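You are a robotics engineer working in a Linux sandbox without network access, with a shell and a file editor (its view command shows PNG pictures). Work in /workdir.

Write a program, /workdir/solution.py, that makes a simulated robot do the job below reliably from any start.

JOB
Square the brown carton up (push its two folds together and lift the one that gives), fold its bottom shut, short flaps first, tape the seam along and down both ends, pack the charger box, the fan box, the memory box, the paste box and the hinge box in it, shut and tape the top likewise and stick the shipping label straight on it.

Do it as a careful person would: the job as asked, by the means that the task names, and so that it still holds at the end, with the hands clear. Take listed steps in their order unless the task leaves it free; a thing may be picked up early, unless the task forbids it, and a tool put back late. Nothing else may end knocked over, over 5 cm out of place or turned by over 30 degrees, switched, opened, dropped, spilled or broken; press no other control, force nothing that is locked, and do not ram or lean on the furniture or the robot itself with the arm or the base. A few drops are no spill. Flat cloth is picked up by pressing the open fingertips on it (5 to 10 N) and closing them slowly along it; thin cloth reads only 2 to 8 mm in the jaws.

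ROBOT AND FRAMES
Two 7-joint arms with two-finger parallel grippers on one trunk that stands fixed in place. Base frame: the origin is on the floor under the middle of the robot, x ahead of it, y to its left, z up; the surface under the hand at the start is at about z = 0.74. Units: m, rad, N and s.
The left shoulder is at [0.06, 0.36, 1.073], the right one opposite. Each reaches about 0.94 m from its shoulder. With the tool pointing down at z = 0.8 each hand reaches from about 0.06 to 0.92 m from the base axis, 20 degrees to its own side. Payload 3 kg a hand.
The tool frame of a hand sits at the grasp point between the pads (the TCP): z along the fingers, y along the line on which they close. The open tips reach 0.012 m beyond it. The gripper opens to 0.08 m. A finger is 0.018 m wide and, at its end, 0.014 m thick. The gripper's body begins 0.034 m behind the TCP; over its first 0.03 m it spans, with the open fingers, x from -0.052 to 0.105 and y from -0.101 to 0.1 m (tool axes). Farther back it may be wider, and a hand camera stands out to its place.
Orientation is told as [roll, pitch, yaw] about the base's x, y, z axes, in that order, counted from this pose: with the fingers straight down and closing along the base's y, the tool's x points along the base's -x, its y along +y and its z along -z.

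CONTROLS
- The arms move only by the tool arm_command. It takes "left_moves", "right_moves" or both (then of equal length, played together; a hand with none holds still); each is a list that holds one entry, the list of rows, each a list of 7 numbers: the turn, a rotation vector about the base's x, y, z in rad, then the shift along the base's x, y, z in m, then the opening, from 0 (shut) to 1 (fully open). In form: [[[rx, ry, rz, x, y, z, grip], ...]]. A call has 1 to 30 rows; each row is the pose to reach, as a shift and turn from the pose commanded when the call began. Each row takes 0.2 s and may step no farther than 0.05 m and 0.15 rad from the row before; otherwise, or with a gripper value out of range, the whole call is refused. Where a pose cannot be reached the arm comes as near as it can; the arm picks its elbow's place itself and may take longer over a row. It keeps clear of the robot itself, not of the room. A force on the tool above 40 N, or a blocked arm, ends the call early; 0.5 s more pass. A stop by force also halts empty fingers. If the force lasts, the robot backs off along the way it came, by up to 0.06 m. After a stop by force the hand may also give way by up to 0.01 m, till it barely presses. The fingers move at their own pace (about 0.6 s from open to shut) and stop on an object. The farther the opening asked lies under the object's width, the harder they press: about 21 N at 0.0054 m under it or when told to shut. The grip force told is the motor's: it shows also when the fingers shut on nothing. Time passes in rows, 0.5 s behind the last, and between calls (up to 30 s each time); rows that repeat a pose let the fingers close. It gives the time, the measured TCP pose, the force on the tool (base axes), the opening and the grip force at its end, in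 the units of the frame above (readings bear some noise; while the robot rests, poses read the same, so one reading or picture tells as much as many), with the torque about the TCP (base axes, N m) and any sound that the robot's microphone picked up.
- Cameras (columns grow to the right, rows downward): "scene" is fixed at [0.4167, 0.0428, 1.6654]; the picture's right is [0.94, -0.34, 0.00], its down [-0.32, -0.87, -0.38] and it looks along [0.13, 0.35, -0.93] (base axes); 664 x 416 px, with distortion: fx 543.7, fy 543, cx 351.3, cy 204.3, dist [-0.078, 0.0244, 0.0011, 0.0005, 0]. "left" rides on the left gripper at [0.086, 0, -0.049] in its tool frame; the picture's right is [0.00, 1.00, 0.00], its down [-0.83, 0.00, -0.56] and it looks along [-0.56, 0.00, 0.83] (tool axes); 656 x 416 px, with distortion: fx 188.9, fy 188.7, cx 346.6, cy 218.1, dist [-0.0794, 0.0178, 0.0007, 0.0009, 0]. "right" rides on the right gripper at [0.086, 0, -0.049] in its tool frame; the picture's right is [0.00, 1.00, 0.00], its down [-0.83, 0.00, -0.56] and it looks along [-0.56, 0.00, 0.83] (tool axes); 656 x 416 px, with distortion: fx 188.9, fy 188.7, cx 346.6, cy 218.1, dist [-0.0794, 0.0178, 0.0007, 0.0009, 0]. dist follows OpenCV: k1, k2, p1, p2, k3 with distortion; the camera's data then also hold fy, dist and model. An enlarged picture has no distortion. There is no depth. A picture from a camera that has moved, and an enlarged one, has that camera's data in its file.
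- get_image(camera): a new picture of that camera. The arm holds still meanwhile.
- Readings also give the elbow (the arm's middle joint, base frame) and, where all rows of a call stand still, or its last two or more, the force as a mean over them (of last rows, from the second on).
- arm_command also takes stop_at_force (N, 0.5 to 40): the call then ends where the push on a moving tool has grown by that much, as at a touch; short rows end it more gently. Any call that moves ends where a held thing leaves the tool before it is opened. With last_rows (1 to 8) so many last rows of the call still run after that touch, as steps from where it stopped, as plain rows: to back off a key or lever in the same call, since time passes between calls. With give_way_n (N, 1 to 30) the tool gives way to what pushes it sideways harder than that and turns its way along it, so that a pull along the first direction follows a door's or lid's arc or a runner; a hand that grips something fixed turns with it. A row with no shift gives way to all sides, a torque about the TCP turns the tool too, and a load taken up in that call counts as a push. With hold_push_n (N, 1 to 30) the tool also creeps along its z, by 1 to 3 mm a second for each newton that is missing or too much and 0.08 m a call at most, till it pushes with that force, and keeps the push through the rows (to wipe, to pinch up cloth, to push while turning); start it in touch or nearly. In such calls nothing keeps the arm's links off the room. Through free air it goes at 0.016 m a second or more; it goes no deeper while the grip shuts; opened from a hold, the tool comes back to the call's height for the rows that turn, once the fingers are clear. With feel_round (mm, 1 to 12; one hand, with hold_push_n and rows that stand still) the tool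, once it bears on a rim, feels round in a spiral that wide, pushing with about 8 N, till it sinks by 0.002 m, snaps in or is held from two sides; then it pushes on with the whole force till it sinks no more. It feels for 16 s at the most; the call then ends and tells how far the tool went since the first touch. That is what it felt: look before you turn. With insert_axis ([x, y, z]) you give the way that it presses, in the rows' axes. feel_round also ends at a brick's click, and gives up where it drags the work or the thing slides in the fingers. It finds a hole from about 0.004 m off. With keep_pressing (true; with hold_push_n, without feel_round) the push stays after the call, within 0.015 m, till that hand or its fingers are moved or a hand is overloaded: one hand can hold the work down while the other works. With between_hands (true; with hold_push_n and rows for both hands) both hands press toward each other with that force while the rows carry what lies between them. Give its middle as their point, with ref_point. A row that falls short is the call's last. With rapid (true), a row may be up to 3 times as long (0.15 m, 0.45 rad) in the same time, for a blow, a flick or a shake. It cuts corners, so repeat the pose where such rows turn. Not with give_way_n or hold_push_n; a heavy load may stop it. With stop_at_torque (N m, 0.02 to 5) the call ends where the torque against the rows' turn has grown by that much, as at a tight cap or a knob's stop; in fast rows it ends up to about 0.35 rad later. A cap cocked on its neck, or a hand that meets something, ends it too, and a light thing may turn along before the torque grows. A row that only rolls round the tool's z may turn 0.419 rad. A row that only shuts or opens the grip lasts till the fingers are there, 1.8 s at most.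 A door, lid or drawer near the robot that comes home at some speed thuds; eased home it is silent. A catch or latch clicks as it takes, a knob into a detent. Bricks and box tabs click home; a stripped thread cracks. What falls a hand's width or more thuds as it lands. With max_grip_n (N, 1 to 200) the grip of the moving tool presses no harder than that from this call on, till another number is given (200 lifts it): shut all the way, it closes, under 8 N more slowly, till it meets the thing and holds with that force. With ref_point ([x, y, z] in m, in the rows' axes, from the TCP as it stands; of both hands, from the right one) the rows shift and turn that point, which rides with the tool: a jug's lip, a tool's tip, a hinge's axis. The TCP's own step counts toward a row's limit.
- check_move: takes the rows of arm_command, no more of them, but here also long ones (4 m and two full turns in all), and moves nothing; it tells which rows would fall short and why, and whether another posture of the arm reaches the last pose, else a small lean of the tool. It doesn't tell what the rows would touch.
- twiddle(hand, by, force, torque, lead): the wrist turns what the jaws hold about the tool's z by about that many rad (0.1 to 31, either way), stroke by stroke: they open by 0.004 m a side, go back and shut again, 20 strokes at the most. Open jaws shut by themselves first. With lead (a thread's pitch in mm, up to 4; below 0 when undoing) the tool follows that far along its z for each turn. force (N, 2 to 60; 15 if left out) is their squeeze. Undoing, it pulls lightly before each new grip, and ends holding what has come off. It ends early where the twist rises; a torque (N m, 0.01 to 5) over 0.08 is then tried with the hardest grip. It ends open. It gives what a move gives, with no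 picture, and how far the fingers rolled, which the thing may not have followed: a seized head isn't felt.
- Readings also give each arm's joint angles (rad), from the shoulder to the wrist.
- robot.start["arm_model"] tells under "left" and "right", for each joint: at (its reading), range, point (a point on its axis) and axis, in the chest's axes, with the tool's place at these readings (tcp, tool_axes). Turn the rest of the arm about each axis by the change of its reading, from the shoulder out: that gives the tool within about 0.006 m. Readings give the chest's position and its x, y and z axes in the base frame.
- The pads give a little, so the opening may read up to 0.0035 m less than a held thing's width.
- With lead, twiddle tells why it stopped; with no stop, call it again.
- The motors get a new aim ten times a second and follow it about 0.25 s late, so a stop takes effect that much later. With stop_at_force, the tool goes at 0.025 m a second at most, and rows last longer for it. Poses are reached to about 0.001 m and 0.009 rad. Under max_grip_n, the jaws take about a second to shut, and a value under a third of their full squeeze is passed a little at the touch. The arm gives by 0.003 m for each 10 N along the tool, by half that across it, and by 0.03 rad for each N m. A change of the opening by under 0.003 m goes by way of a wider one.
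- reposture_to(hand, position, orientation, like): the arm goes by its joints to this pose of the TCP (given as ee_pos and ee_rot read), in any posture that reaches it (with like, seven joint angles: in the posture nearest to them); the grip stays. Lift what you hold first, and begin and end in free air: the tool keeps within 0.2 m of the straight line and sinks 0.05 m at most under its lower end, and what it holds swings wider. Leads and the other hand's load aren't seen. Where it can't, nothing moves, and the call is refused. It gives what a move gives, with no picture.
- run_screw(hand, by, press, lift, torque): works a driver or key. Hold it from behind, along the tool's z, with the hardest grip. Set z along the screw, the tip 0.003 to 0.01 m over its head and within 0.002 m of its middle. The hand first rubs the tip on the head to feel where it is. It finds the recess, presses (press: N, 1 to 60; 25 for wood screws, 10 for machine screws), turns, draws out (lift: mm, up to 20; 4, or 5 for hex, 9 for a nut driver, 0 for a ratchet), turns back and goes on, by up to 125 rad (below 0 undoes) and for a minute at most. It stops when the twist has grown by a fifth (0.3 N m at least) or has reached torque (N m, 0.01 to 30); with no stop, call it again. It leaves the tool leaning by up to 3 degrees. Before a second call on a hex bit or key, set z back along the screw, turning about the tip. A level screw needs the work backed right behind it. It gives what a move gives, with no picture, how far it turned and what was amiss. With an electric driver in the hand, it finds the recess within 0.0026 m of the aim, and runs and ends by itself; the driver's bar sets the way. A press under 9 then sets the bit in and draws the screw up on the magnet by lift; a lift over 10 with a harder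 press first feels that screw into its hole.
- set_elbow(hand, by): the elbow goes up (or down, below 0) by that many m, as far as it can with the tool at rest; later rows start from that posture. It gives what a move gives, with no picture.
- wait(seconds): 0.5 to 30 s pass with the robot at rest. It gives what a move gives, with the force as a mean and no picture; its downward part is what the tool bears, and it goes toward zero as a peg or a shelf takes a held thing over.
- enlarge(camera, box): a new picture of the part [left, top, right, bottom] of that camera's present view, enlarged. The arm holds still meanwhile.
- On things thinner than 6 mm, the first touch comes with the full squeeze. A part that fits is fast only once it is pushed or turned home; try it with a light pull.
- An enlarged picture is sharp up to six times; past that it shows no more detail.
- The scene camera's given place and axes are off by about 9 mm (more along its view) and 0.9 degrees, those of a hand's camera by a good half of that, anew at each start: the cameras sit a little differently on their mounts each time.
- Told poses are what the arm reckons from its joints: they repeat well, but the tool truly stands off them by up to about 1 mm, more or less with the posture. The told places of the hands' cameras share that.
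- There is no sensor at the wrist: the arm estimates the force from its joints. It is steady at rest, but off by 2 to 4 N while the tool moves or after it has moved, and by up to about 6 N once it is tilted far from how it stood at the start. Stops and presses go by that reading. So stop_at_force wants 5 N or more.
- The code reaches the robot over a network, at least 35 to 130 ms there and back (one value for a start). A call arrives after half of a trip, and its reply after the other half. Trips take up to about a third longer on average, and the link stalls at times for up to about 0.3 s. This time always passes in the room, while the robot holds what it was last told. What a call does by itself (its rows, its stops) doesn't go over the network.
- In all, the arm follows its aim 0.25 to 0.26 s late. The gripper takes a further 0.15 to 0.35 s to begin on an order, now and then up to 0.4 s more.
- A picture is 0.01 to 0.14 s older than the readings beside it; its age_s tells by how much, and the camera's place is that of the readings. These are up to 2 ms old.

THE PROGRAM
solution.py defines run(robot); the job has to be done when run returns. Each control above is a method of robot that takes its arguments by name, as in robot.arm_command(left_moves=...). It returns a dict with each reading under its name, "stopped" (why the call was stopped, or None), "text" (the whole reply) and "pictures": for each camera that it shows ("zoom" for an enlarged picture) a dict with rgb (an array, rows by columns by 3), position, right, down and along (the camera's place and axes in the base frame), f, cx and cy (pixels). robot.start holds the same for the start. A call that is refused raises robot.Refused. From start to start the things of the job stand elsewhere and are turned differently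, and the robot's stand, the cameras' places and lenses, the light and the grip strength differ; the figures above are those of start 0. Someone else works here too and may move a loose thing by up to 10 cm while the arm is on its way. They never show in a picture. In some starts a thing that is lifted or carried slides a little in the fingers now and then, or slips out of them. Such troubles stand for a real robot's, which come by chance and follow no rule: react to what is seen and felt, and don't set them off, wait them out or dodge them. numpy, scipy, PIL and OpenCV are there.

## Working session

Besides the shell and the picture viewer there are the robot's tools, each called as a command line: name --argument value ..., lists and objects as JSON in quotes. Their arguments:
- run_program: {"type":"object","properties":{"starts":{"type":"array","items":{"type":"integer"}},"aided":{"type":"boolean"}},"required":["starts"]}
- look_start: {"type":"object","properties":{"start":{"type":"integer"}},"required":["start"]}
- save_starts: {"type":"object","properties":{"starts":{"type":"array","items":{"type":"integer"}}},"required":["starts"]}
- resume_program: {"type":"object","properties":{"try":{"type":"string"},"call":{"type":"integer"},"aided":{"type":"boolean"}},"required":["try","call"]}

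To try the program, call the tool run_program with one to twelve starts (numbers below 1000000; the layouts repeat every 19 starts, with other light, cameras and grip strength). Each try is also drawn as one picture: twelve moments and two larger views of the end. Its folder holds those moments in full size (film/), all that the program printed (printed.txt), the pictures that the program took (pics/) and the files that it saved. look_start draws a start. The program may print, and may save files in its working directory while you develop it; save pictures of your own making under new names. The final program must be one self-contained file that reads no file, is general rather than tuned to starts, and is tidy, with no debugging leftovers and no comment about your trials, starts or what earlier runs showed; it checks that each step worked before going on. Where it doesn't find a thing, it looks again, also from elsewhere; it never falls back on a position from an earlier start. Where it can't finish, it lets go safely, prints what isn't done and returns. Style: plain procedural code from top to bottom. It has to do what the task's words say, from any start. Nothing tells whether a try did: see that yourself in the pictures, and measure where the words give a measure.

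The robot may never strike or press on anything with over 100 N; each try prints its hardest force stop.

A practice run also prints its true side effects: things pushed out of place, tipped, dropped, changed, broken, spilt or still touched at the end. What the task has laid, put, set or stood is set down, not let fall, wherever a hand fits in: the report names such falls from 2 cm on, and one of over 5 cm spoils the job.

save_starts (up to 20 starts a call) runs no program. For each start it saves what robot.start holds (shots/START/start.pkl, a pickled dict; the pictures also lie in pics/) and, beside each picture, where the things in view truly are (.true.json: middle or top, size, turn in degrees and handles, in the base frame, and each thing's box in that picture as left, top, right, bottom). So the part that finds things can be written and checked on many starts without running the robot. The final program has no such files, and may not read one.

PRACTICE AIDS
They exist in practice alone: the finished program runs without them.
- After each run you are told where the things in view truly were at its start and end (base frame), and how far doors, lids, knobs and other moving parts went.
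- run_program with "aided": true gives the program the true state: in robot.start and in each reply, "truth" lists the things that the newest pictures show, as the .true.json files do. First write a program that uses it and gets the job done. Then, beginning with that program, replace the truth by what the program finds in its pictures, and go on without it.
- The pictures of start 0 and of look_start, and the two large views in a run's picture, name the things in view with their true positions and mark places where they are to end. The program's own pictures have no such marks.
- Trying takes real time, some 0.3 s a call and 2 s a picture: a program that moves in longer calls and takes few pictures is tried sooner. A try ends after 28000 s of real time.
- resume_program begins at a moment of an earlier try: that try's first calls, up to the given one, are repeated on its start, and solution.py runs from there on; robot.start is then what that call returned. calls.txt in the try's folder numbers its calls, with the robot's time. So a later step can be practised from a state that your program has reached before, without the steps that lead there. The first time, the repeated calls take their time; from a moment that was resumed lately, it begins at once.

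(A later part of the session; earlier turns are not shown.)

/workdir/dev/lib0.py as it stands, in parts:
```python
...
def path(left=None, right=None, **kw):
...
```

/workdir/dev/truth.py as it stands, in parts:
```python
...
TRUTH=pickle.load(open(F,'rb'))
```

```bash
cd /workdir && cat dev/steps.py; echo ------; cat dev/exp_packT.py; echo ------; cat dev/exp_label.py; echo -----; cat dev/exp_tape019.py
```

```text
ZT = 0.74; RB = Rz(-179.9) @ R0
def flat_truth():
    T = {t['name']: t for t in S['robot'].start['truth']}['brown carton inside']
    yaw = T['yaw'] + 90; G = Rz(yaw)
    return A(*T['top'][:2], ZT) + G @ A(0.04, -0.075, 0), yaw
def drag(c, yaw, c2):
    def P(c, yaw, s, z): return (c + Rz(yaw) @ A(0, s, z), Rz(yaw) @ R0, 0)
    move(left=P(c, yaw, 0.14, 0.12), right=P(c, yaw, -0.11, 0.12))
    move(left=P(c, yaw, 0.14, 0.03), right=P(c, yaw, -0.11, 0.03), v=0.12)
    move(left=P(c, yaw, 0.14, 0.017), right=P(c, yaw, -0.11, 0.020), v=0.02)
    move(left=[P(c+(c2-c)*k, yaw*(1-k), 0.14, 0.017) for k in (.25,.5,.75,1)], right=[P(c+(c2-c)*k, yaw*(1-k), -0.11, 0.020) for k in (.25,.5,.75,1)], v=0.06)
    move(left=rel('left', 0.12*Z), right=rel('right', 0.12*Z))

def square(c, goal, over):
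    e = A(0.009, 0, 0.0122); off = -0.026
    def hand(s, P, lean, D=np.eye(3)):
        R = D @ Rx(-s*lean) @ aim(-Z, -s*Y); return (P - R @ e, R, 0.05)
    x = c[0] + off; yl = c[1] + 0.185; yr = c[1] - 0.185
    L = lambda y, z: hand(1, A(x, y, z), 8)
    Rr = lambda y, z: hand(-1, A(x, y, z), 10)
    move(left=L(yl+0.006,0.86), right=Rr(yr-0.006,0.86))
    move(left=L(yl+0.006,0.75), right=Rr(yr-0.006,0.75), v=0.1)
    move(left=L(yl+0.006,0.7405), right=Rr(yr-0.006,0.741), v=0.015)
    zl = (S['left'][0] + S['left'][1] @ e)[2] + 0.0005; zr = (S['right'][0] + S['right'][1] @ e)[2] + 0.0056; log('zl', zl, 'zr', zr)
    move(left=L(yl+0.006,zl), right=Rr(yr-0.006,zr), v=0.03)
    sq = 0.004
    move(left=L(yl-sq,zl), right=Rr(yr+sq,zr), v=0.02)
    move(right=[Rr(yl - 0.22 - 0.15*cosd(a) + sq, zr + 0.15*(sind(a) - sind(2))) for a in (3,4,5,6,8,10,12,15,18,21,24)])
    diag = lambda a: np.sqrt(.22**2 + .15**2 + 2*.22*.15*cosd(a))
    def both(m, a, tilt, ll, lr, up):
        D = Ry(up) @ Rx(-tilt); h = diag(a)/2 - np.interp(a, [24, 90, 130], [sq, 0.002, 0])
        return [hand(s, m + D @ A(off, s*h, 0), l, Ry(up)) for s, l in ((1, ll), (-1, lr))]
    def sweep(k0, k1, n):
        K = [A(*k0) + (A(*k1) - A(*k0)) * i / n for i in range(1, n + 1)]
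        P = [both(k[:3], *k[3:]) for k in K]; move(left=[p[0] for p in P], right=[p[1] for p in P])
        peek('scene', c+0.12*Z, 0.7)
    t0 = np.degrees(np.arctan2(.15*sind(24), .22+.15*cosd(24)))
    K = [(c[0], yl - (.22+.15*cosd(24))/2, zl + .075*sind(24), 24, t0, 8, 10, 0),
         (c[0], goal[1]-0.02, 0.88, 30, 9, 18, 18, 0),
         (goal[0], goal[1]-0.03, 0.94, 75, -5, 62, 62, 0),
         (goal[0], goal[1]-0.02, 0.94, 80, -5, 64, 64, 90),
         (goal[0], goal[1], 0.867, over, -12, 66, 66, 90),
         (goal[0], goal[1], 0.863, over-15, -12, 66, 66, 90),
         (goal[0], goal[1], 0.863, 75, -12, 66, 66, 90)]
    for k0, k1, n in zip(K, K[1:], (12, 20, 25, 20, 10, 20)): sweep(k0, k1, n)

def stand_truth(c, az):
    if dry(): return c, az
    TR.clear(); peek('scene', c + 0.13*Z, 0.6)
    t = TR['C']; az = (t['yaw'] + 90) % 180 - 90; n = Rz(az) @ Y
    other = [v['centre'] for k, v in TR.items() if 'back' in k or 'left' in k or 'right' in k]
    s = np.sign((np.mean(other, 0) - t['centre']) @ n)
    c = A(*t['centre']) + s * n * 0.0768; c[2] = ZT
    log('   carton at', c, az); return c, az
def recentre(c, az, c2, top):
    def P(c, az, s, z, g): return (c + Rz(az) @ A(s*0.07, s*0.0768, top - ZT + z), Rz(az) @ Ry(s*12) @ R0, g)
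    def B(*K, **kw): return move(left=[P(k[0], k[1], 1, *k[2:]) for k in K], right=[P(k[0], k[1], -1, *k[2:]) for k in K], **kw)
    B((c, az, 0.04, .5), (c, az, -0.018, .5))
    B((c, az, -0.018, 0), (c, az, -0.018, 0))
    B((c, az, -0.008, 0), *[(c + (c2-c)*k, az*(1-k), -0.008, 0) for k in np.arange(1, 9)/8], (c2, 0, -0.017, 0))
    B((c2, 0, -0.017, .4), (c2, 0, -0.017, .4))
    B((c2, 0, 0.05, .4))

def tip(P, n, R, g, finger=0):
    """tool pose with a fingertip (finger +-1 along tool y, 0 both) resting at P on a face with normal n"""
    ys = [s*(g*0.04 + d) for s in ((finger,) if finger else (1, -1)) for d in (0, 0.014)]
    K = np.array([(x, y, 0.0122) for x in (-0.009, 0.009) for y in ys]) @ R.T; m = K.mean(0)
    return (P - m - n * ((K - m) @ n).min(), R, g)
def short_flaps(c, zh, amax=158, skip=False):
    def P(s, a, dz=0):
        t = np.interp(a, [90, 150], [20, 14]); r = np.interp(a, [60, 130], [0.047, 0.035])
        R = aim(A(-s*sind(t), 0, -cosd(t)), s*Y); d = A(-s*sind(a), 0, cosd(a)); n = A(s*cosd(a), 0, sind(a))
        return tip(A(c[0] + s*0.11, c[1], zh + dz) + r*d + 0.0035*n, n, R, 1, np.sign(-s*R[0, 1]))
    def B(*K, **kw): return move(left=[P(1, *k) for k in K], right=[P(-1, *k) for k in K], **kw)
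    if not skip: B((-20, 0.09), (-20,), *[(a,) for a in np.linspace(-10, amax, 15)]); peek('scene', c+0.15*Z, 0.6)
    wait(20)
    B((130,), (90,), (60, .08)); peek('scene', c+0.15*Z, 0.6)
def long_flaps(c, zh):
    def P(s, a, dz=0):
        t = np.interp(a, [0, 60], [25, 45]); r = np.interp(a, [45, 75], [0.06, 0.04])
        R = aim(A(0, -s*sind(t), -cosd(t)), s*Y); d = A(0, -s*sind(a), cosd(a)); n = A(0, s*cosd(a), sind(a))
        return tip(A(c[0], c[1] + s*0.075, zh + dz) + r*d + 0.0035*n, n, R, 0.4)
    def B(*K, **kw): return move(left=[P(1, *k) for k in K], right=[P(-1, *k) for k in K], **kw)
    B((-20, 0.08), (-20,), *[(a,) for a in range(-10, 31, 5)]); peek('scene', c+0.15*Z, 0.5)
    B((35,), (40,)); B(*[(a,) for a in range(45, 91, 5)]); peek('scene', c+0.15*Z, 0.5)
    B((94,), (98,)); peek('scene', c+0.15*Z, 0.5); wait(10); B((70,), (45,), (30, .05)); peek('scene', c+0.15*Z, 0.5)
def hold_pose(c, top, x, dz, y=0, t=15, g=0.55):
    return tip(A(c[0] + x, c[1] + y, top + dz), Z, Ry(-t) @ RB, g)
def take_gun(gc, yaw):
    move(right=(gc + A(-0.02, -0.02, 0.25), Rz(yaw) @ R0, 0.55)); pic('right', show='gun')
    if 'red tape gun' in TR: gc, yaw = A(*TR['red tape gun']['centre']), TR['red tape gun']['yaw']
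    G = Rz(yaw); p = gc + G @ gp
    move(right=(p + 0.04*Z, G @ R0)); move(right=(p, G @ R0), v=0.05); grip('right', 0)
    move(right=(p + 0.3*Z, G @ R0))
def roller():
    p, R = S['right']; return p + R @ R0.T @ (A(0.1415, -0.0505, 0) - gp)
def rolled(P, a, e, F):
    """gun pose with the roller pressed by F on point P of a face whose normal is a degrees up from +x"""
    n = A(cosd(a), 0, sind(a)); P = P + 0.0115*n; k = np.cross(Y, P - gun(P, e)[0])
    return gun(P - F*(0.0004*n + 0.03*k*(k @ n)), e)
def flip(c, c2, top=0.9088):
    def P(s, m, turn, t, out):
        D = Ry(turn); R = D @ aim(A(0, -s*cosd(t), -sind(t)), -Z)
        return tip(m + s*(0.0785 + out)*Y, s*Y, R, 1)
    def B(*K, **kw): return move(left=[P(1, *k) for k in K], right=[P(-1, *k) for k in K], **kw)
    a = A(c[0], c[1], top - 0.06); b = A(c2[0], c2[1], ZT + 0.06); m = A(c[0], c[1] - 0.02, 0.94); sq = -0.0035
    B((a + 0.12*Z, 0, 40, 0.07), (a + 0.02*Z, 0, 18, 0.02), (a, 0, 18, 0.012)); peek('scene', a, 0.7)
    B((a, 0, 18, sq), v=0.02)
    B((a + 0.04*Z, 0, 12, sq), (m, 0, 6, sq), (m, 0, 0, sq), (m, 90, 0, sq)); peek('scene', a, 0.7)
    B((m, 180, 0, sq), *[(m + (b + 0.01*Z - m)*k, 180, -28*k, sq) for k in (.25, .5, .75, 1)]); peek('scene', a, 0.7)
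    B((b, 180, -28, sq), v=0.02); B((b, 180, -28, 0.008), v=0.02)
    B((b + 0.04*Z, 180, -28, 0.03), (b + 0.2*Z, 180, -60, 0.05)); peek('scene', a, 0.7, show='gun feeder')
def up_truth(c, az=0):
    if dry(): return c, az
    peek('scene', c + 0.1*Z, 0.6, quiet=True); t = TR['C inside']
    c = A(*t['top'][:2], ZT); az = (t['yaw'] + 90) % 180 - 90; log('   carton at', c, az, ' '.join('%s=%s' % (''.join(w[0] for w in n.split()[1:]), t['now']) for n, t in sorted(TR.items()) if 'now' in t and 'top' in n)); return c, az
def splay(c, amax, skip=False):
    def P(s, a, dz=0):
        R = aim(A(0, -s*sind(20), -cosd(20)), s*Y); d = A(0, s*sind(a), cosd(a)); n = A(0, -s*cosd(a), sind(a))
        return tip(A(c[0], c[1] + s*0.0768, 0.831 + dz) + 0.06*d + 0.002*n, n, R, 0.4)
    def B(*K, **kw): return move(left=[P(1, *k) for k in K], right=[P(-1, *k) for k in K], **kw)
    if not skip: straighten('left'); move(left=[(c + A(0, 0.17, 0.27), R) for R in (R0, aim(-Z, Y))], right=[(c + A(0, -0.17, 0.27), R) for R in (R0, aim(-Z, -Y))]); straighten('left')
    a0 = 15 if skip else -8; B((a0, 0.05), (a0,), *[(a,) for a in np.linspace(a0 + 8, amax, 8)]); up_truth(c)
    B((amax/2,), (10, 0.06)); up_truth(c)
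BOXES = {'memory': (.08, .042, .018), 'paste': (.07, .026, .024), 'charger': (.09, .048, .03), 'fan': (.055, .055, .022), 'hinge': (.075, .034, .024)}
def park(h): travel(h, A(0.56, 0.39, 1.2) if h == 'left' else A(0.45, -0.3, 1.05), R0)
def pick(h, name, p, yaw, roll=0, delta=0):
    l, w, t = BOXES[name]; R = Rz(yaw + delta) @ Rx(roll) @ Ry(8) @ R0; top = A(p[0], p[1], ZT + t + 0.002)
    g = min(1, (w/cosd(delta) + 0.018*sind(abs(delta)) + 0.014)/0.08)
    travel(h, A(p[0] - 0.02, p[1], 0.97), R)
    move(**{h: [(top + 0.04*Z, R, g)]}); move(**{h: [(top, R, g)]}, v=0.05); grip(h, 0)
    move(**{h: [(top + 0.04*Z, R), (A(p[0] - 0.02, p[1], 0.98), R)]}); peek(h, S[h][0], 0.2, quiet=True)
    if not dry():
        T = TR[name + ' box']; log('  held', name, 'yaw', T['yaw'], 'tilt', T['tilt'], 'in tool', (A(*T['centre']) - S[h][0]) @ S[h][1])
def place(h, name, c, u, x, floor, roll, tilt, drop=0.001):
    l, w, t = BOXES[name]; R = Rx(roll) @ Ry(tilt) @ R0
    K = np.array([(i*l/2, j*w/2, -t - 0.002) for i in (1, -1) for j in (1, -1)]) @ (R @ R0.T @ Ry(-8)).T
    p = A(c[0] - x, c[1] + u, floor + drop - K[:, 2].min())
    travel(h, A(p[0], p[1], 0.98), R); move(**{h: (p + 0.07*Z, R)}); move(**{h: (p, R)}, v=0.04); peek('scene', c + 0.1*Z, 0.4, quiet=True)
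    grip(h, (w + 0.016)/0.08); move(**{h: (p + 0.2*Z, R)}); peek(h, c + 0.03*Z, 0.35, show=' '.join(list(BOXES)[:list(BOXES).index(name) + 1]))
def astride(*K, **kw):
    def P(s, c, az, a, t, g, r=0.062, dz=0):
        R = Rz(az) @ aim(-A(s*sind(t), 0, cosd(t)), s*Y)
        return (c + Rz(az) @ A(s*(0.112 + r*sind(a)), 0, 0.0875 + dz + r*cosd(a)), R, g)
    return move(left=[P(1, *k) for k in K], right=[P(-1, *k) for k in K], **kw)
def turn(c, az, c2, az2):
    astride(*[(c, az, 25, 25, 0)]*3)
    astride((c, az, 25, 25, 0, 0.062, 0.003), *[(c + (c2 - c)*k, az + (az2 - az)*k, 25, 25, 0, 0.062, 0.003) for k in 0.5 - 0.5*np.cos(np.linspace(0, np.pi, 28))], (c2, az2, 25, 25, 0))
def splay_short(c, az, amax):
    def P(s, a, dz=0):
        t = np.interp(a, [25, 80], [25, 0]); R = Rz(az) @ aim(-A(s*sind(t), 0, cosd(t)), s*Y)
        d = Rz(az) @ A(s*sind(a), 0, cosd(a)); n = Rz(az) @ A(-s*cosd(a), 0, sind(a))
        return tip(c + Rz(az) @ A(s*0.112, 0, 0.0875 + dz) + 0.058*d + 0.002*n, n, R, 0.5, np.sign(-s*(Rz(az) @ X) @ R[:, 1]))
    def B(*K, **kw): return move(left=[P(1, *k) for k in K], right=[P(-1, *k) for k in K], **kw)
    B(*[(a,) for a in np.linspace(25, amax, 6)]); B((70,), (70, 0.08))

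def fold_short(c, zh, amax=158, wide=0):
    def P(s, a, dz=0, out=0, g=1):
        t = np.interp(a, [90, 150], [20, 14]); r = np.interp(a, [60, 130], [0.047, 0.035])
        R = aim(A(-s*sind(t), 0, -cosd(t)), s*Y); d = A(-s*sind(a), 0, cosd(a)); n = A(s*cosd(a), 0, sind(a))
        return tip(A(c[0] + s*(0.11 + out), c[1], zh + dz) + r*d + 0.0035*n, n, R, g, np.sign(-s*R[0, 1]))
    def B(*K, **kw): return move(left=[P(1, *k) for k in K], right=[P(-1, *k) for k in K], **kw)
    B((-20, 0.07, wide, .2), (-20, -0.012, wide, .2), (-20, 0, 0, .2), *[(a, 0, 0, min(1, .4 + a/60)) for a in np.linspace(-10, amax, 15)]); peek('scene', c+0.08*Z, 0.5)
    wait(20)
    B((130,), (90,), (60, .08)); peek('scene', c+0.08*Z, 0.5, show='box')
def fold_long(c, zh, wide=0):
    def P(s, a, dz=0, out=0):
        t = np.interp(a, [0, 60], [25, 45]); r = np.interp(a, [45, 75], [0.06, 0.04])
        R = aim(A(0, -s*sind(t), -cosd(t)), s*Y); d = A(0, -s*sind(a), cosd(a)); n = A(0, s*cosd(a), sind(a))
        return tip(A(c[0], c[1] + s*(0.075 + out), zh + dz) + r*d + 0.0035*n, n, R, 0.4)
    def B(*K, **kw): return move(left=[P(1, *k) for k in K], right=[P(-1, *k) for k in K], **kw)
    for h in HANDS: travel(h, *P(SIDE[h], -20, 0.1, wide + 0.03)[:2])
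    B((-20, 0.05, wide), (-20, -0.02, wide), (-20,), *[(a,) for a in range(-10, 41, 5)]); peek('scene', c+0.08*Z, 0.5)
    B(*[(a,) for a in range(45, 91, 5)]); peek('scene', c+0.08*Z, 0.5)
    B((94,), (98,)); peek('scene', c+0.08*Z, 0.5); wait(10); B((70,), (45,), (30, .05)); peek('scene', c+0.08*Z, 0.5)
def tape(c, top, gc, skip=False):
    far = A(c[0]+0.1135, c[1], top); near = A(c[0]-0.1135, c[1], top); mid = A(c[0], c[1], top)
    def step(*K, v=0.04):
        r = move(right=[rolled(*k) for k in K], v=v); log('   roller', roller() - mid); return r
    if not skip: travel('right', mid + A(0, -0.3, 0.16), R0); travel('left', mid + A(-0.07, 0.08, 0.14), RB)
    move(left=[hold_pose(c, top, -0.085, 0.07, t=20), hold_pose(c, top, -0.085, 0.012, t=20)], v=0.08)
    move(left=hold_pose(c, top, -0.085, -0.0053, t=20), v=0.012); peek('scene', mid, 0.5)
    take_gun(gc, 10)
    move(right=gun(far + A(0.045, 0, 0.06), 88)); move(right=gun(far + A(0.025, 0, -0.05), 88))
    for F in (4.5, 6, 7.5, 9):
        if 'heard' in step((far - 0.05*Z, 0, 88, F), (far - 0.043*Z, 0, 88, F)) or dry(): break
    step((far - 0.006*Z, 0, 88, F), *[(far - A(.003, 0, .003), a, 88, F) for a in (30, 60)], (far - 0.006*X, 90, 88, 9), (far - 0.05*X, 90, 88, 11)); peek('scene', mid, 0.5)
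    move(left=[rel('left', (-0.02, 0, 0.03)), (mid + A(-0.1, 0.2, 0.09), RB)])
    step(*[(far - 0.05*X + k*(near + 0.056*X - far), 90, 88 - 50*k, 10 - 2*k) for k in np.arange(1, 7)/6])
    move(left=[(mid + A(0.06, 0.2, 0.09), RB), hold_pose(c, top, 0.07, 0.02, t=-10, g=.75)]); move(left=hold_pose(c, top, 0.07, -0.005, t=-10, g=.75), v=0.012)
    step(*[(near - A(-.003, 0, .003), a, 36, F) for a in (120, 150)], (near - 0.006*Z, 180, 35, F), (near - 0.073*Z, 180, 35, F)); peek('scene', mid, 0.5)
    for e in (42, 48, 54, 60):
        r = step((near - 0.073*Z, 180, e, F))
        if 'snap' in r.get('heard', ''): break
    step((near - A(0.02, 0, 0.073), 180, e, 0))
    move(left=rel('left', (0, 0.1, 0.15)), right=rel('right', (0, -0.05, 0.18)))
    G = Rz(10); p = gc + G @ gp
    move(right=[(p + 0.3*Z, G @ R0), (p + 0.03*Z, G @ R0)]); move(right=(p + 0.001*Z, G @ R0), v=0.03); grip('right', 0.55); move(right=(p + 0.2*Z, G @ R0)); peek('scene', mid, 0.5, show='gun box')

HL = aim(X, -Y)
def label_pose(P, yaw, pitch, psi, g):
    """P: point of the label's middle line where the leading fingertip corner lies"""
    J = Rz(yaw) @ Ry(pitch); R = J @ Rz(psi) @ HL
    return (P - J[:, 0]*(0.009*abs(sind(psi)) + 0.0122*cosd(psi)), R, g)
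------
def run(robot):
    init(robot, (0, 0), 133)
    c2 = A(0.44, 0.12, ZT)
    astride(*[(c2, 90, 25, 25, .5)]*2); splay_short(c2, 90, 90); c, az = up_truth(c2)
    if dry(): robot.boxes = {'far': (c + A(.12, -.11, 0.14), c + A(.127, .11, .15)), 'near': (c + A(-.127, -.11, 0.14), c + A(-.12, .11, .15)), 'lflap': (c + A(-.075, .16, .135), c + A(.075, .167, .143)), 'rflap': (c + A(-.075, -.167, .135), c + A(.075, -.16, .143))}
    park('right')
    pick('left', 'memory', (0.667, 0.14), -83, delta=20); place('left', 'memory', c, 0.048, 0.005, 0.747, 24, 20)
    pick('left', 'paste', (0.739, 0.104), -70, delta=45); place('left', 'paste', c, -0.032, 0.005, 0.746, -24, 20)
    pick('left', 'charger', (0.714, 0.407), -72); place('left', 'charger', c, 0.005, 0.005, 0.7435, 0, 20, drop=0.003)
    pick('left', 'fan', (0.739, 0.224), -8); place('left', 'fan', c, 0.004, 0, 0.7735, 0, 8)
    park('left')
    pick('right', 'hinge', (0.735, -0.013), 29); place('right', 'hinge', c, 0.003, 0, 0.7955, 0, 8)
    park('right'); up_truth(c)
------
def run(robot):
    init(robot, (0, .55), 293)
    c = A(0.487, 0.071, ZT); top = 0.8347
    travel('right', *camlook(c + A(0.23, -0.08, 0.17), c + A(0.11, 0, 0.06), A(-.5, -1, 0))); peek('right', c + A(0.11, 0, 0.06), 0.2, quiet=True)
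    travel('right', *camlook(c + A(0.14, -0.27, 0.2), c + A(0, 0.0, 0.03), A(-1, -.5, 0))); 
    E = A(c[0] + 0.057, c[1] + 0.036, top + 0.0005)
    def K(a, pitch, g=0, back=0): return label_pose(E + Ry(a) @ A(-0.076, 0, 0) + Ry(pitch) @ A(-0.021 - back, 0, 0), 0, pitch, 40, g)
    def see(): peek('right', E + A(-0.057, 0, 0.02), 0.25, show='label'); peek('left', E + A(-0.057, 0, 0.02), 0.2, quiet=True)
    k = K(53, 40)
    move(left=(k[0] + 0.03*Z, k[1])); move(left=k, v=0.03); see()
    move(left=[K(40, 42), K(30, 50), K(20, 58)], v=0.03); see()
    move(left=[K(10, 65), K(0, 70)], v=0.03); see()
    move(left=[K(0, 70, .12)]*2); see()
    move(left=K(0, 70, .12, 0.03), v=0.02); see()
-----
def run(robot):
    init(robot, (.55, 0), 72)
    c = A(0.497, 0.062, ZT); top = 0.9088; far = A(c[0]+0.1135, c[1], top); near = A(c[0]-0.1135, c[1], top)
    def step(*K, v=0.04):
        r = move(right=[rolled(*k) for k in K], v=v); log('   roller', roller() - A(c[0], c[1], top), 'T', r['right_ft_torque']); return r
    for F in (4.5, 6, 7.5, 9):
        if 'heard' in step((far - 0.05*Z, 0, 88, F), (far - 0.043*Z, 0, 88, F)): break
    step((far - 0.006*Z, 0, 88, F))
    step(*[(far - A(.003, 0, .003), a, 88 - a/12, F) for a in (30, 60)], (far - 0.006*X, 90, 80, 9), (far - 0.05*X, 90, 80, 11))
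    peek('scene', c + 0.17*Z, 0.4, show='gun')
    CMD['left'] = hold_pose(c, top, -0.08, -0.0053, t=25)
    move(left=[rel('left', 0.03*Z), (c + A(-0.05, 0.2, 0.24), R0)]); peek('scene', c + 0.17*Z, 0.4)
    step(*[(far - 0.05*X + k*(near + 0.056*X - far), 90, 80 - 42*k, 10 - 2*k) for k in np.arange(1, 7)/6]); peek('scene', c + 0.17*Z, 0.4, show='gun')
    move(left=[(c + A(0.06, 0.2, 0.24), R0), hold_pose(c, top, 0.07, 0.02, t=-10, g=.75)]); move(left=hold_pose(c, top, 0.07, -0.005, t=-10, g=.75), v=0.03)
    step(*[(near - A(-.003, 0, .003), a, 36, F) for a in (120, 150)], (near - 0.006*Z, 180, 35, F), (near - 0.055*Z, 180, 35, F)); peek('scene', c + 0.17*Z, 0.4, show='gun')
    for e in (42, 48, 54, 60):
        r = step((near - 0.055*Z, 180, e, F)); peek('scene', near, 0.25, quiet=True)
        if r.get('heard', 'rip') != 'rip': break
    step((near - A(0.02, 0, 0.06), 180, e, 0)); peek('scene', near, 0.25, show='gun'); pic('left')
```

```bash
cd /workdir && cat dev/dry.py dev/tail.py dev/truth.py dev/last.sh dev/mont.py; ls runs; ls runs/030_start13 | head -20; ls shots
```

```text
"""kinematic dry run: Fake(q_left,q_right,off) stands in for robot; prints calls with small joint margins or clearances"""
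import sys,re,inspect; sys.path.insert(0,'/workdir/dev')
import numpy as np
from kin import *
from kin import _M
R0=np.diag([-1.,1,-1])
def boxd(P,lo,hi): return np.linalg.norm(np.maximum(np.maximum(np.array(lo)-P,P-np.array(hi)),0),axis=1)
class Fake:
    class Refused(Exception): pass
    dry=True
    def __init__(s,ql,qr,off=(0,0),verbose=False,lim=0.12,clr=0.015):
        s.q={'left':np.array(ql,float),'right':np.array(qr,float)}; s.cmd={h:fk(h,s.q[h])[:2] for h in s.q}; s.g={h:1. for h in s.q}
        s.t=0; s.n=0; s.off=np.r_[off,0]; s.verbose=verbose; s.lim=lim; s.clr=clr; s.skip=set(); s.boxes={}; s.start=s.reply(); s.start['arm_model']=_M
    def reply(s):
        r={'stopped':None,'time_s':s.t,'text':'','pictures':{}}
        for h in s.q:
            p,R=s.cmd[h]; r.update({h+'_ee_pos':list(p),h+'_ee_rot':list(Rot.from_matrix(R@R0.T).as_euler('xyz')),h+'_joint angles':list(s.q[h]),h+'_force':[0,0,0],h+'_ft_torque':[0,0,0],h+'_opening':s.g[h]*.08,h+'_grasp_force':0})
        return r
    def check(s,W):
        B={h:balls(h,s.q[h]) for h in s.q}; P={h:np.array([b[1] for b in B[h]]) for h in B}; r={h:np.array([b[2] for b in B[h]]) for h in B}
        def put(k,v,n):
            if k not in W or v<W[k][0]: W[k]=(v,n)
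        for h in B:
            lo,hi=MM[h]['range'].T; m=np.minimum(s.q[h]-lo,hi-s.q[h]); put(h[0]+' joint',m.min(),'q%d'%(m.argmin()+1))
            Q=P[h]-s.off; L=Q.copy(); L[:,0]-=np.clip(Q[:,2]-.74,0,.27)*.45
            for k,d in (('wall',0.528-Q[:,1]),('table',boxd(Q,(.35,-1,0),(1.05,.54,.74))),('leaflet',boxd(L,(.8,-.07,.74),(.9,.35,1.005))),('feeder',boxd(Q,(.37,.335,.74),(.65,.53,.815))),
                        ('gun',np.minimum(boxd(Q,(.53,-.21,.74),(.71,-.09,.798)),boxd(Q,(.4,-.22,.74),(.53,-.17,.785)))),('equip',boxd(Q,(.65,-.8,.74),(1.05,-.3,.86))),('items',boxd(Q,(.6,-.08,.74),(.8,.5,.77)))):
                if k not in s.skip: d=d-r[h]; put(h[0]+' '+k,d.min(),B[h][d.argmin()][0])
            for k,(lo,hi) in s.boxes.items(): d=boxd(P[h],lo,hi)-r[h]; put(h[0]+' '+k,d.min(),B[h][d.argmin()][0])
            own=[i for i,b in enumerate(B[h]) if b[0] in('hand','cam')]; oth=[i for i,b in enumerate(B[h]) if b[0] in('upper','fore')]
            D=np.linalg.norm(P[h][own][:,None]-P[h][oth],axis=2)-r[h][own][:,None]-r[h][oth]; put(h[0]+' self',D.min(),'')
        D=np.linalg.norm(P['left'][:,None]-P['right'],axis=2)-r['left'][:,None]-r['right']; i,j=np.unravel_index(D.argmin(),D.shape); put('arms',D.min(),B['left'][i][0]+'/'+B['right'][j][0])
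    def report(s,W,what=''):
        bad=['%s %.3f %s'%(k,v,n) for k,(v,n) in W.items() if v<(s.lim if 'joint' in k else 0.08 if k=='arms' else s.clr)]
        st=[f for f in inspect.stack() if 'solution' in f.filename and f.function not in('move','B','<lambda>','grip','repost','run','both','travel','straighten')] or [f for f in inspect.stack() if f.function=='run']
        if bad or s.verbose: print('#%d %s:%d'%(s.n,st[0].function,st[0].lineno) if st else s.n,what,'; '.join(bad),*((np.round(s.q['left'],1),np.round(s.q['right'],1)) if s.verbose else ()))
    def arm_command(s,left_moves=None,right_moves=None,**kw):
        s.n+=1; M={h:np.array(m[0]) for h,m in (('left',left_moves),('right',right_moves)) if m}; base=dict(s.cmd); W={}; msg=''
        for h,m in M.items():
            d=np.diff(np.vstack([np.zeros(6),m[:,:6]]),axis=0); Rs=Rot.from_rotvec(np.vstack([np.zeros(3),m[:,:3]]))
            if len(m)>30 or np.linalg.norm(d[:,3:],axis=1).max()>.05 or (Rs[1:]*Rs[:-1].inv()).magnitude().max()>.15 or m[:,6].min()<0 or m[:,6].max()>1: raise s.Refused('rows')
        for i in range(len(next(iter(M.values())))):
            for h,m in M.items():
                p=base[h][0]+m[i,3:6]; R=Rot.from_rotvec(m[i,:3]).as_matrix()@base[h][1]; s.g[h]=m[i,6]
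                s.q[h],e,_=ik(h,p,R,s.q[h],it=4,bias=0); s.cmd[h]=(p,R)
                if e>0.004: msg='SHORT %s row %d by %.3f'%(h,i+1,e)
            s.check(W); s.t+=.2
        s.t+=.7; s.report(W,msg); return s.reply()
    def reposture_to(s,hand,position,orientation,like=None):
        s.n+=1; R=Rot.from_euler('xyz',orientation).as_matrix()@R0; p=np.array(position); q0=s.q[hand]
        q,e,_=ik(hand,p,R,q0 if like is None else like,it=60,bias=0); W={}
        for k in np.linspace(0,1,12): s.q[hand]=q0+(q-q0)*k; s.check(W)
        s.cmd[hand]=(p,R); s.t+=3; s.report(W,'repost'+(' FAILS' if e>.003 else '')); return s.reply()
    def wait(s,seconds): s.n+=1; s.t+=seconds; return s.reply()
def lastq(run,call):
    q={}
    for l in open('/workdir/runs/%s/log.txt'%run):
        m=re.match(r'#(\d+) (?:t\d+|repost) (\w).* q \[([^\]]*)\]',l)
        if m and int(m[1])<=call: q[m[2]]=np.array(m[3].split(),float)
    return q['l'],q['r']

_run = run
def run(robot):
    try: _run(robot)
    except RuntimeError as e: log('ABORT', e)
"""TRUTH[layout][name] = (x, y, yaw) in the solution's own conventions"""
import json,glob,pickle,os,numpy as np
F='/workdir/dev/truth.pkl'
def build():
    out={}
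    for s in range(19):
        T={}
        for f in glob.glob('/workdir/shots/%d/**/*.true.json'%s,recursive=True):
            d=json.load(open(f)); d=d if isinstance(d,list) else d.get('things',d)
            for t in d: T[t['name']]=t
        if s<12:
            for v in pickle.load(open('/workdir/runs/024_start%d/survey.pkl'%s,'rb')):
                for t in v['truth']: T[t['name']]=t
        o={}
        for n in ('charger','fan','memory','paste','hinge'):
            if n+' box' in T: t=T[n+' box']; o[n]=(*t['centre'][:2],t['yaw'])
        t=T['red tape gun']; o['gun']=(*t['centre'][:2],t['yaw'])
        t=T['shipping label']; o['label']=(*t['centre'][:2],t['yaw']+90)
        t=T['brown carton inside']; a=np.radians(t['yaw']+90); o['flat']=(t['top'][0]+.04*np.cos(a)+.075*np.sin(a),t['top'][1]+.04*np.sin(a)-.075*np.cos(a),t['yaw']+90)
        if 'carton leaflet' in T: t=T['carton leaflet']; o['leaflet']=(*t['centre'][:2],t['yaw']+90)
        out[s]=o
    out[13]['leaflet']=(.912,.099,-5)
    pickle.dump(out,open(F,'wb'))
if not os.path.exists(F): build()
TRUTH=pickle.load(open(F,'rb'))
#!/bin/bash
# show log of newest run and montage of its own pictures: last.sh [cols] [scale]
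cd /workdir; R=$(ls -d runs/* | tail -1); echo $R
if [ -z "$Q" ]; then sed 's/ q \[[^]]*\]//' $R/log.txt; else cat $R/log.txt; fi | grep -v inside | cut -c1-${W:-190}
python3 dev/mont.py v/a.png ${1:-3} ${2:-0.8} $(ls $R/pics/*.png | grep -v /000_ | tail -${N:-18}); date
import sys,cv2,numpy as np,glob,os
# usage: mont.py out cols scale files...  (hand pictures are turned upright with suffix :r)
out,cols,sc=sys.argv[1],int(sys.argv[2]),float(sys.argv[3])
ims=[]
for f in sys.argv[4:]:
    r=f.endswith(':r'); f=f[:-2] if r else f
    for g in sorted(glob.glob(f)):
        i=cv2.imread(g)
        if r: i=i[::-1,::-1]
        W,H=int(664*sc),int(416*sc); k=min(W/i.shape[1],H/i.shape[0])
        i=cv2.resize(i,None,fx=k,fy=k,interpolation=cv2.INTER_AREA if k<1 else cv2.INTER_CUBIC)
        c=np.zeros((H,W,3),np.uint8); c[:i.shape[0],:i.shape[1]]=i[:H,:W]
        cv2.putText(c,os.path.basename(g)[:-4],(3,14),0,0.5,(0,0,0),3);cv2.putText(c,os.path.basename(g)[:-4],(3,14),0,0.5,(0,255,255),1)
        ims.append(c)
while len(ims)%cols: ims.append(ims[0]*0)
cv2.imwrite(out,np.vstack([np.hstack(ims[k:k+cols]) for k in range(0,len(ims),cols)]))
002_start1
003_start1
004_start1
005_start1
006_start1
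007_start1
008_start1
009_start1
010_start13
011_start13
012_start13
013_start13
014_start13
015_start13
016_start13
017_start13
018_start13
019_start13
020_start13
021_start13
022_start13
023_start13
024_start0
024_start1
024_start10
024_start11
024_start2
024_start3
024_start4
024_start5
024_start6
024_start7
024_start8
024_start9
025_start13
026_start13
027_start13
028_start13
029_start13
030_start13
031_start13
calls.txt
film
film.png
log.txt
pics
printed.txt
solution.py
0
1
10
11
12
13
14
15
16
17
18
2
3
4
5
6
7
8
9
```

View /workdir/runs/031_start13/film.png

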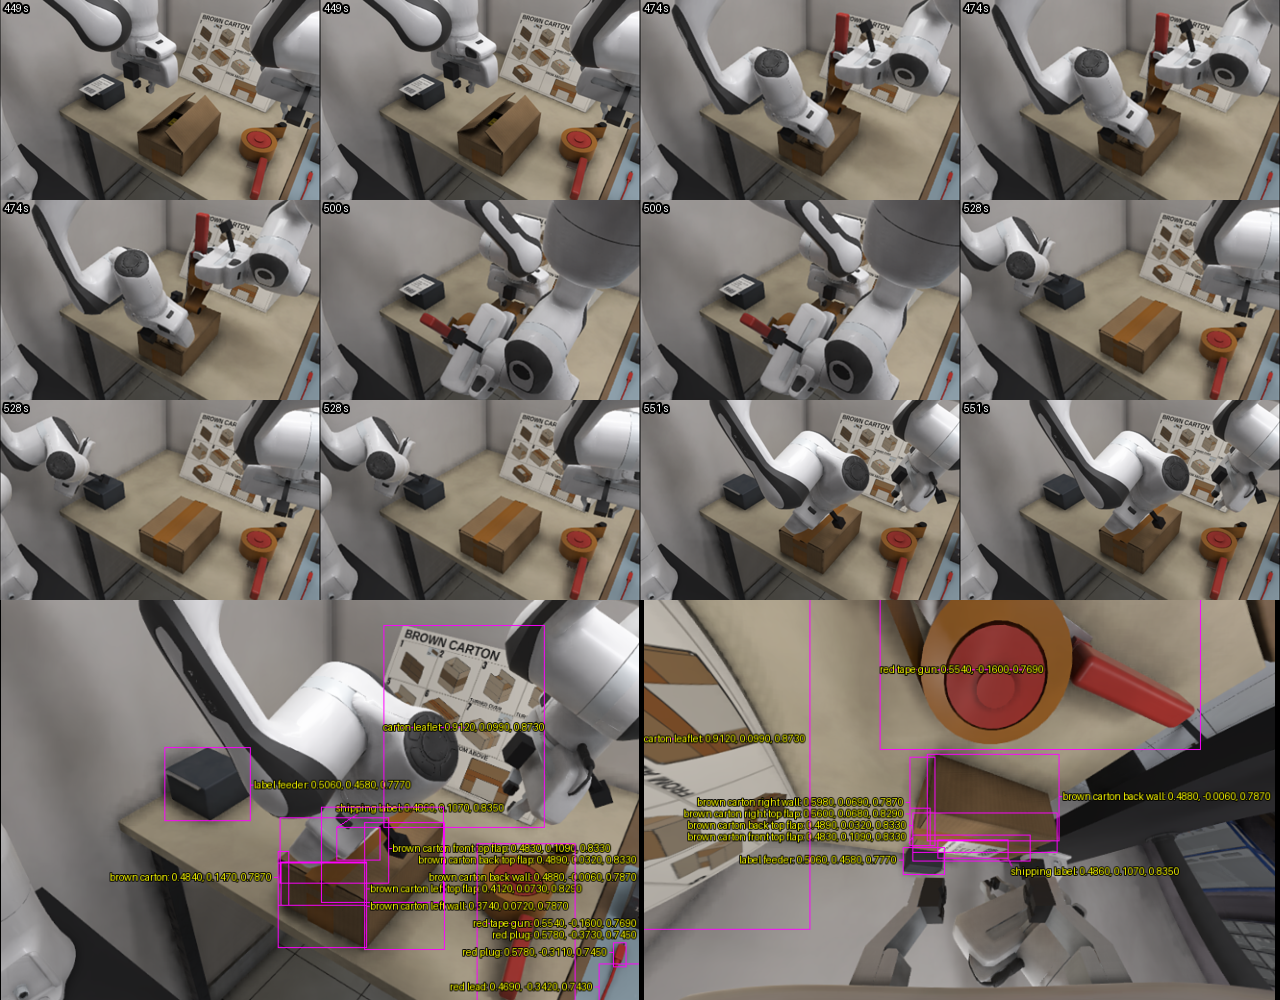

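```bash
cd /workdir && python3 -c "
import sys; sys.path.insert(0,'dev')
from truth import TRUTH
import numpy as np
for s,T in TRUTH.items():
    g=T['gun']; dx,dy=g[0]-.552,g[1]+.161
    print(s,'tab %.2f %.2f'%(dx,dy),' '.join('%s(%.2f,%.2f,%.0f)'%(n[:2],v[0]-dx,v[1]-dy,v[2]) for n,v in T.items() if n!='gun'))
"; cat dev/kin.py; cat runs/010_start13/solution.py | tail -20
```

```text
0 tab 0.00 0.10 ch(0.69,0.38,-118) fa(0.67,0.25,-119) me(0.69,0.15,-87) pa(0.77,0.24,101) hi(0.69,0.03,-57) la(0.42,0.43,15) fl(0.51,0.16,4)
1 tab 0.00 0.00 ch(0.72,0.40,28) fa(0.70,0.23,-88) me(0.70,0.14,-89) pa(0.66,0.03,-92) hi(0.73,-0.01,-15) la(0.52,0.44,0) fl(0.51,0.14,0) le(0.90,0.14,0)
2 tab 0.00 0.00 ch(0.72,0.46,0) fa(0.76,0.16,-39) me(0.68,0.38,98) pa(0.77,0.04,-91) hi(0.68,-0.00,-13) la(0.49,0.44,-25) fl(0.52,0.12,-16)
3 tab 0.05 0.00 ch(0.67,0.43,147) fa(0.69,0.26,-81) me(0.69,0.16,110) pa(0.70,0.04,50) hi(0.82,-0.05,-116) la(0.48,0.42,-13) fl(0.50,0.11,-9)
4 tab 0.05 0.00 ch(0.67,0.43,-117) fa(0.70,0.23,-88) me(0.75,0.14,82) pa(0.73,0.04,-27) hi(0.68,0.30,160) la(0.52,0.44,0) fl(0.51,0.14,0)
5 tab -0.10 0.05 ch(0.68,0.37,109) fa(0.72,0.25,170) me(0.65,0.18,-85) pa(0.75,0.11,90) hi(0.74,0.01,50) la(0.51,0.41,-2) fl(0.48,0.11,13) le(0.91,0.11,0)
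6 tab 0.00 0.00 ch(0.68,0.39,0) fa(0.73,0.24,-53) me(0.69,0.13,-86) pa(0.76,0.12,-90) hi(0.66,0.01,-23) la(0.45,0.43,-9) fl(0.49,0.09,-21)
7 tab 0.00 0.00 ch(0.63,0.45,-50) fa(0.75,0.23,-162) me(0.70,0.14,-89) pa(0.77,0.10,90) hi(0.77,0.00,84) la(0.42,0.42,-10) fl(0.55,0.10,13)
8 tab 0.00 0.00 ch(0.66,0.24,88) fa(0.73,0.20,-175) me(0.71,0.11,-15) pa(0.71,0.03,3) hi(0.71,-0.02,-13) la(0.55,0.44,-13) fl(0.48,0.13,-6)
9 tab 0.00 0.05 ch(0.69,0.39,-115) fa(0.72,0.21,-127) me(0.68,0.12,9) pa(0.69,0.04,-24) hi(0.74,-0.03,1) la(0.54,0.44,-6) fl(0.51,0.16,-12) le(0.91,0.20,0)
10 tab 0.00 0.00 ch(0.75,0.38,171) fa(0.69,0.24,-162) me(0.73,0.14,-178) pa(0.65,0.11,-91) hi(0.76,0.04,13) la(0.44,0.45,4) fl(0.49,0.13,15)
11 tab 0.05 0.05 ch(0.69,0.38,-105) fa(0.67,0.25,-64) me(0.72,0.12,-79) pa(0.69,0.04,26) hi(0.67,-0.03,-9) la(0.54,0.46,-14) fl(0.47,0.12,-4)
12 tab -0.05 0.05 ch(0.70,0.43,-15) fa(0.68,0.32,-165) me(0.66,0.08,101) pa(0.69,0.20,35) hi(0.76,-0.01,34) la(0.48,0.41,6) fl(0.48,0.12,-2)
13 tab 0.00 0.00 ch(0.71,0.41,-72) fa(0.74,0.22,-98) me(0.67,0.14,-83) pa(0.74,0.10,-70) hi(0.73,-0.01,29) la(0.48,0.46,-2) fl(0.50,0.09,21) le(0.91,0.10,-5)
14 tab 0.00 0.05 ch(0.71,0.36,-103) fa(0.73,0.23,148) me(0.70,0.14,-89) pa(0.70,0.05,-2) hi(0.71,-0.02,21) la(0.52,0.44,0) fl(0.51,0.14,0)
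15 tab 0.00 0.00 ch(0.73,0.41,30) fa(0.74,0.25,142) me(0.72,0.15,80) pa(0.74,0.06,-5) hi(0.64,0.00,90) la(0.53,0.41,6) fl(0.49,0.08,-22)
16 tab -0.05 0.05 ch(0.71,0.37,-121) fa(0.70,0.23,-88) me(0.68,0.12,-121) pa(0.70,0.05,-2) hi(0.70,-0.01,0) la(0.52,0.44,0) fl(0.51,0.14,0)
17 tab 0.10 0.00 ch(0.67,0.40,93) fa(0.70,0.24,-81) me(0.71,0.13,178) pa(0.71,0.06,-15) hi(0.73,-0.00,1) la(0.50,0.43,0) fl(0.53,0.15,3)
18 tab 0.00 0.00 ch(0.77,0.39,-170) fa(0.65,0.36,-16) me(0.76,0.19,-109) pa(0.67,0.11,22) hi(0.75,-0.03,10) la(0.51,0.45,2) fl(0.48,0.10,0)
import numpy as np, pickle
from scipy.spatial.transform import Rotation as Rot
_M = pickle.load(open('/workdir/shots/1/start.pkl','rb'))['arm_model']
def _rot(a,t):
    K=np.array([[0,-a[2],a[1]],[a[2],0,-a[0]],[-a[1],a[0],0]]); return np.eye(3)+np.sin(t)*K+(1-np.cos(t))*K@K
MM={h:{k:np.array(v,float) for k,v in m.items()} for h,m in _M.items()}
for m in MM.values(): m['axis']/=np.linalg.norm(m['axis'],axis=1)[:,None]
CH=np.array([0,0,1.073])
def fk(h,q):
    m=MM[h]; R=np.eye(3); t=CH.copy(); P=[];AX=[]
    for i in range(7):
        P.append(R@m['point'][i]+t); AX.append(R@m['axis'][i])
        r=_rot(m['axis'][i],q[i]-m['at'][i]); t=t+R@(m['point'][i]-r@m['point'][i]); R=R@r
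    return R@m['tcp']+t, R@m['tool_axes'].T, np.array(P), np.array(AX)
def ik(h,p,R,q,it=60,bias=0.05):
    m=MM[h]; lo,hi=m['range'].T; q=np.array(q,float)
    for k in range(it):
        t,Q,P,AX=fk(h,q); e=np.r_[p-t,0.3*Rot.from_matrix(R@Q.T).as_rotvec()]
        J=np.vstack([np.cross(AX,t-P).T,0.3*AX.T]); Ji=J.T@np.linalg.inv(J@J.T+1e-4*np.eye(6))
        g=np.exp(-(q-lo)/0.3)-np.exp(-(hi-q)/0.3)
        dq=Ji@e+(np.eye(7)-Ji@J)@g*(bias*4 if k<it-8 else 0); dq*=min(1,0.3/max(1e-9,abs(dq).max())); q=np.clip(q+dq,lo,hi)
    return q,np.linalg.norm(e),min((q-lo).min(),(hi-q).min())
def allik(h,p,R,n=25,seed=0):
    rng=np.random.default_rng(seed); lo,hi=MM[h]['range'].T; out=[]
    for i in range(n):
        q0=rng.uniform(lo,hi); q0[:4]=MM[h]['at'][:4]+rng.normal(0,.4,4)
        q,e,mg=ik(h,np.array(p,float),R,q0)
        if e<1e-3 and not any(abs(q-o[0]).max()<0.6 for o in out): out.append((q,mg,fk(h,q)[2][3]))
    return sorted(out,key=lambda o:-o[1])
def _meet(p,a,q,b):
    t=np.linalg.lstsq(np.c_[a,-b],q-p,rcond=None)[0]; return p+a*t[0], q+b*t[1]
def balls(h,q,side=-1):
    """rough ball model: list of (name, centre, radius)"""
    t,R,P,AX=fk(h,q)
    w,_=_meet(P[4],AX[4],P[5],AX[5]); _,f7=_meet(P[5],AX[5],P[6],AX[6]); el,f4=_meet(P[3],AX[3],P[4],AX[4]); sh,_=_meet(P[0],AX[0],P[1],AX[1])
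    u=(w-f4)/np.linalg.norm(w-f4); s=AX[5]*(-1 if h=='left' else 1); z=R[:,2]; B=[]
    def cap(n,a,b,r,k=5): B.extend((n,a+(b-a)*i/(k-1),r) for i in range(k))
    cap('upper',sh,el,0.06); cap('elbow',el-AX[3]*.055,el+AX[3]*.055,0.058,3)
    cap('fore',f4,w-u*0.2,0.056); cap('fore',w-u*0.2+s*0.06,w+s*0.09,0.033,6); cap('wrist',w+s*0.0,w+s*0.08,0.055,3)
    cap('wrist',w,f7,0.046,3); cap('flange',f7-z*0.04,f7+z*0.075,0.045)
    for d in (0.06,0.085): cap('hand',t-z*d-R[:,1]*0.075,t-z*d+R[:,1]*0.075,0.027,7)
    cap('cam',t-z*0.058+R[:,0]*0.09,t-z*0.1+R[:,0]*0.04,0.022,3)
    cap('cam',t-z*0.048-R[:,0]*0.038,t-z*0.065-R[:,0]*0.038,0.015,2)
    return B
        return [hand(s, m + D @ A(off, s*h, 0), l, Ry(up)) for s, l in ((1, ll), (-1, lr))]
    def sweep(k0, k1, n):
        K = [A(*k0) + (A(*k1) - A(*k0)) * i / n for i in range(1, n + 1)]
        P = [both(k[:3], *k[3:]) for k in K]; move(left=[p[0] for p in P], right=[p[1] for p in P])
        peek('scene', c+0.12*Z, 0.7)
    t0 = np.degrees(np.arctan2(.15*sind(24), .22+.15*cosd(24)))
    K = [(c[0], yl - (.22+.15*cosd(24))/2, zl + .075*sind(24), 24, t0, 8, 10, 0),
         (c[0], goal[1]-0.02, 0.88, 30, 9, 18, 18, 0),
         (goal[0], goal[1]-0.03, 0.94, 75, -5, 62, 62, 0),
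         (goal[0], goal[1]-0.02, 0.94, 80, -5, 64, 64, 90),
         (goal[0], goal[1], 0.867, over, -12, 66, 66, 90),
         (goal[0], goal[1], 0.863, over-15, -12, 66, 66, 90),
         (goal[0], goal[1], 0.863, 75, -12, 66, 66, 90)]
    for k0, k1, n in zip(K, K[1:], (12, 20, 25, 20, 10, 20)): sweep(k0, k1, n)
def run(robot):
    init(robot)
    c, yaw = flat_truth(); c2 = A(0.44,0.11,ZT)
    drag(c, yaw, c2); pic('scene')
    c2[:2] = A(*TR['C inside']['top'][:2])+[0.04,-0.075]
    square(c2, A(0.46,0.08), 130)
```

```bash
cd /workdir && ls v; ls runs/002_start1/pics | head -30; cat runs/031_start13/printed.txt | tail -20; tail -5 runs/031_start13/calls.txt
```

```text
a.png
b.png
scenes0.png
scenes1.png
000_left.json
000_left.png
000_right.json
000_right.png
000_scene.json
000_scene.png
002_right.json
002_right.png
003_zoom.json
003_zoom.png
004_zoom.json
004_zoom.png
005_zoom.json
005_zoom.png
006_zoom.json
006_zoom.png
007_zoom.json
007_zoom.png
010_right.json
010_right.png
011_zoom.json
011_zoom.png
012_left.json
012_left.png
013_zoom.json
013_zoom.png
014_scene.json
014_scene.png
310 547.9 s enlarge
311 548.0 s enlarge
312 550.2 s arm_command
313 550.3 s enlarge
314 550.5 s enlarge
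```

```bash
cd /workdir && python3 dev/mont.py v/a.png 2 0.9 runs/002_start1/pics/00[3-6]_zoom.png
```

```text
(no output)
```

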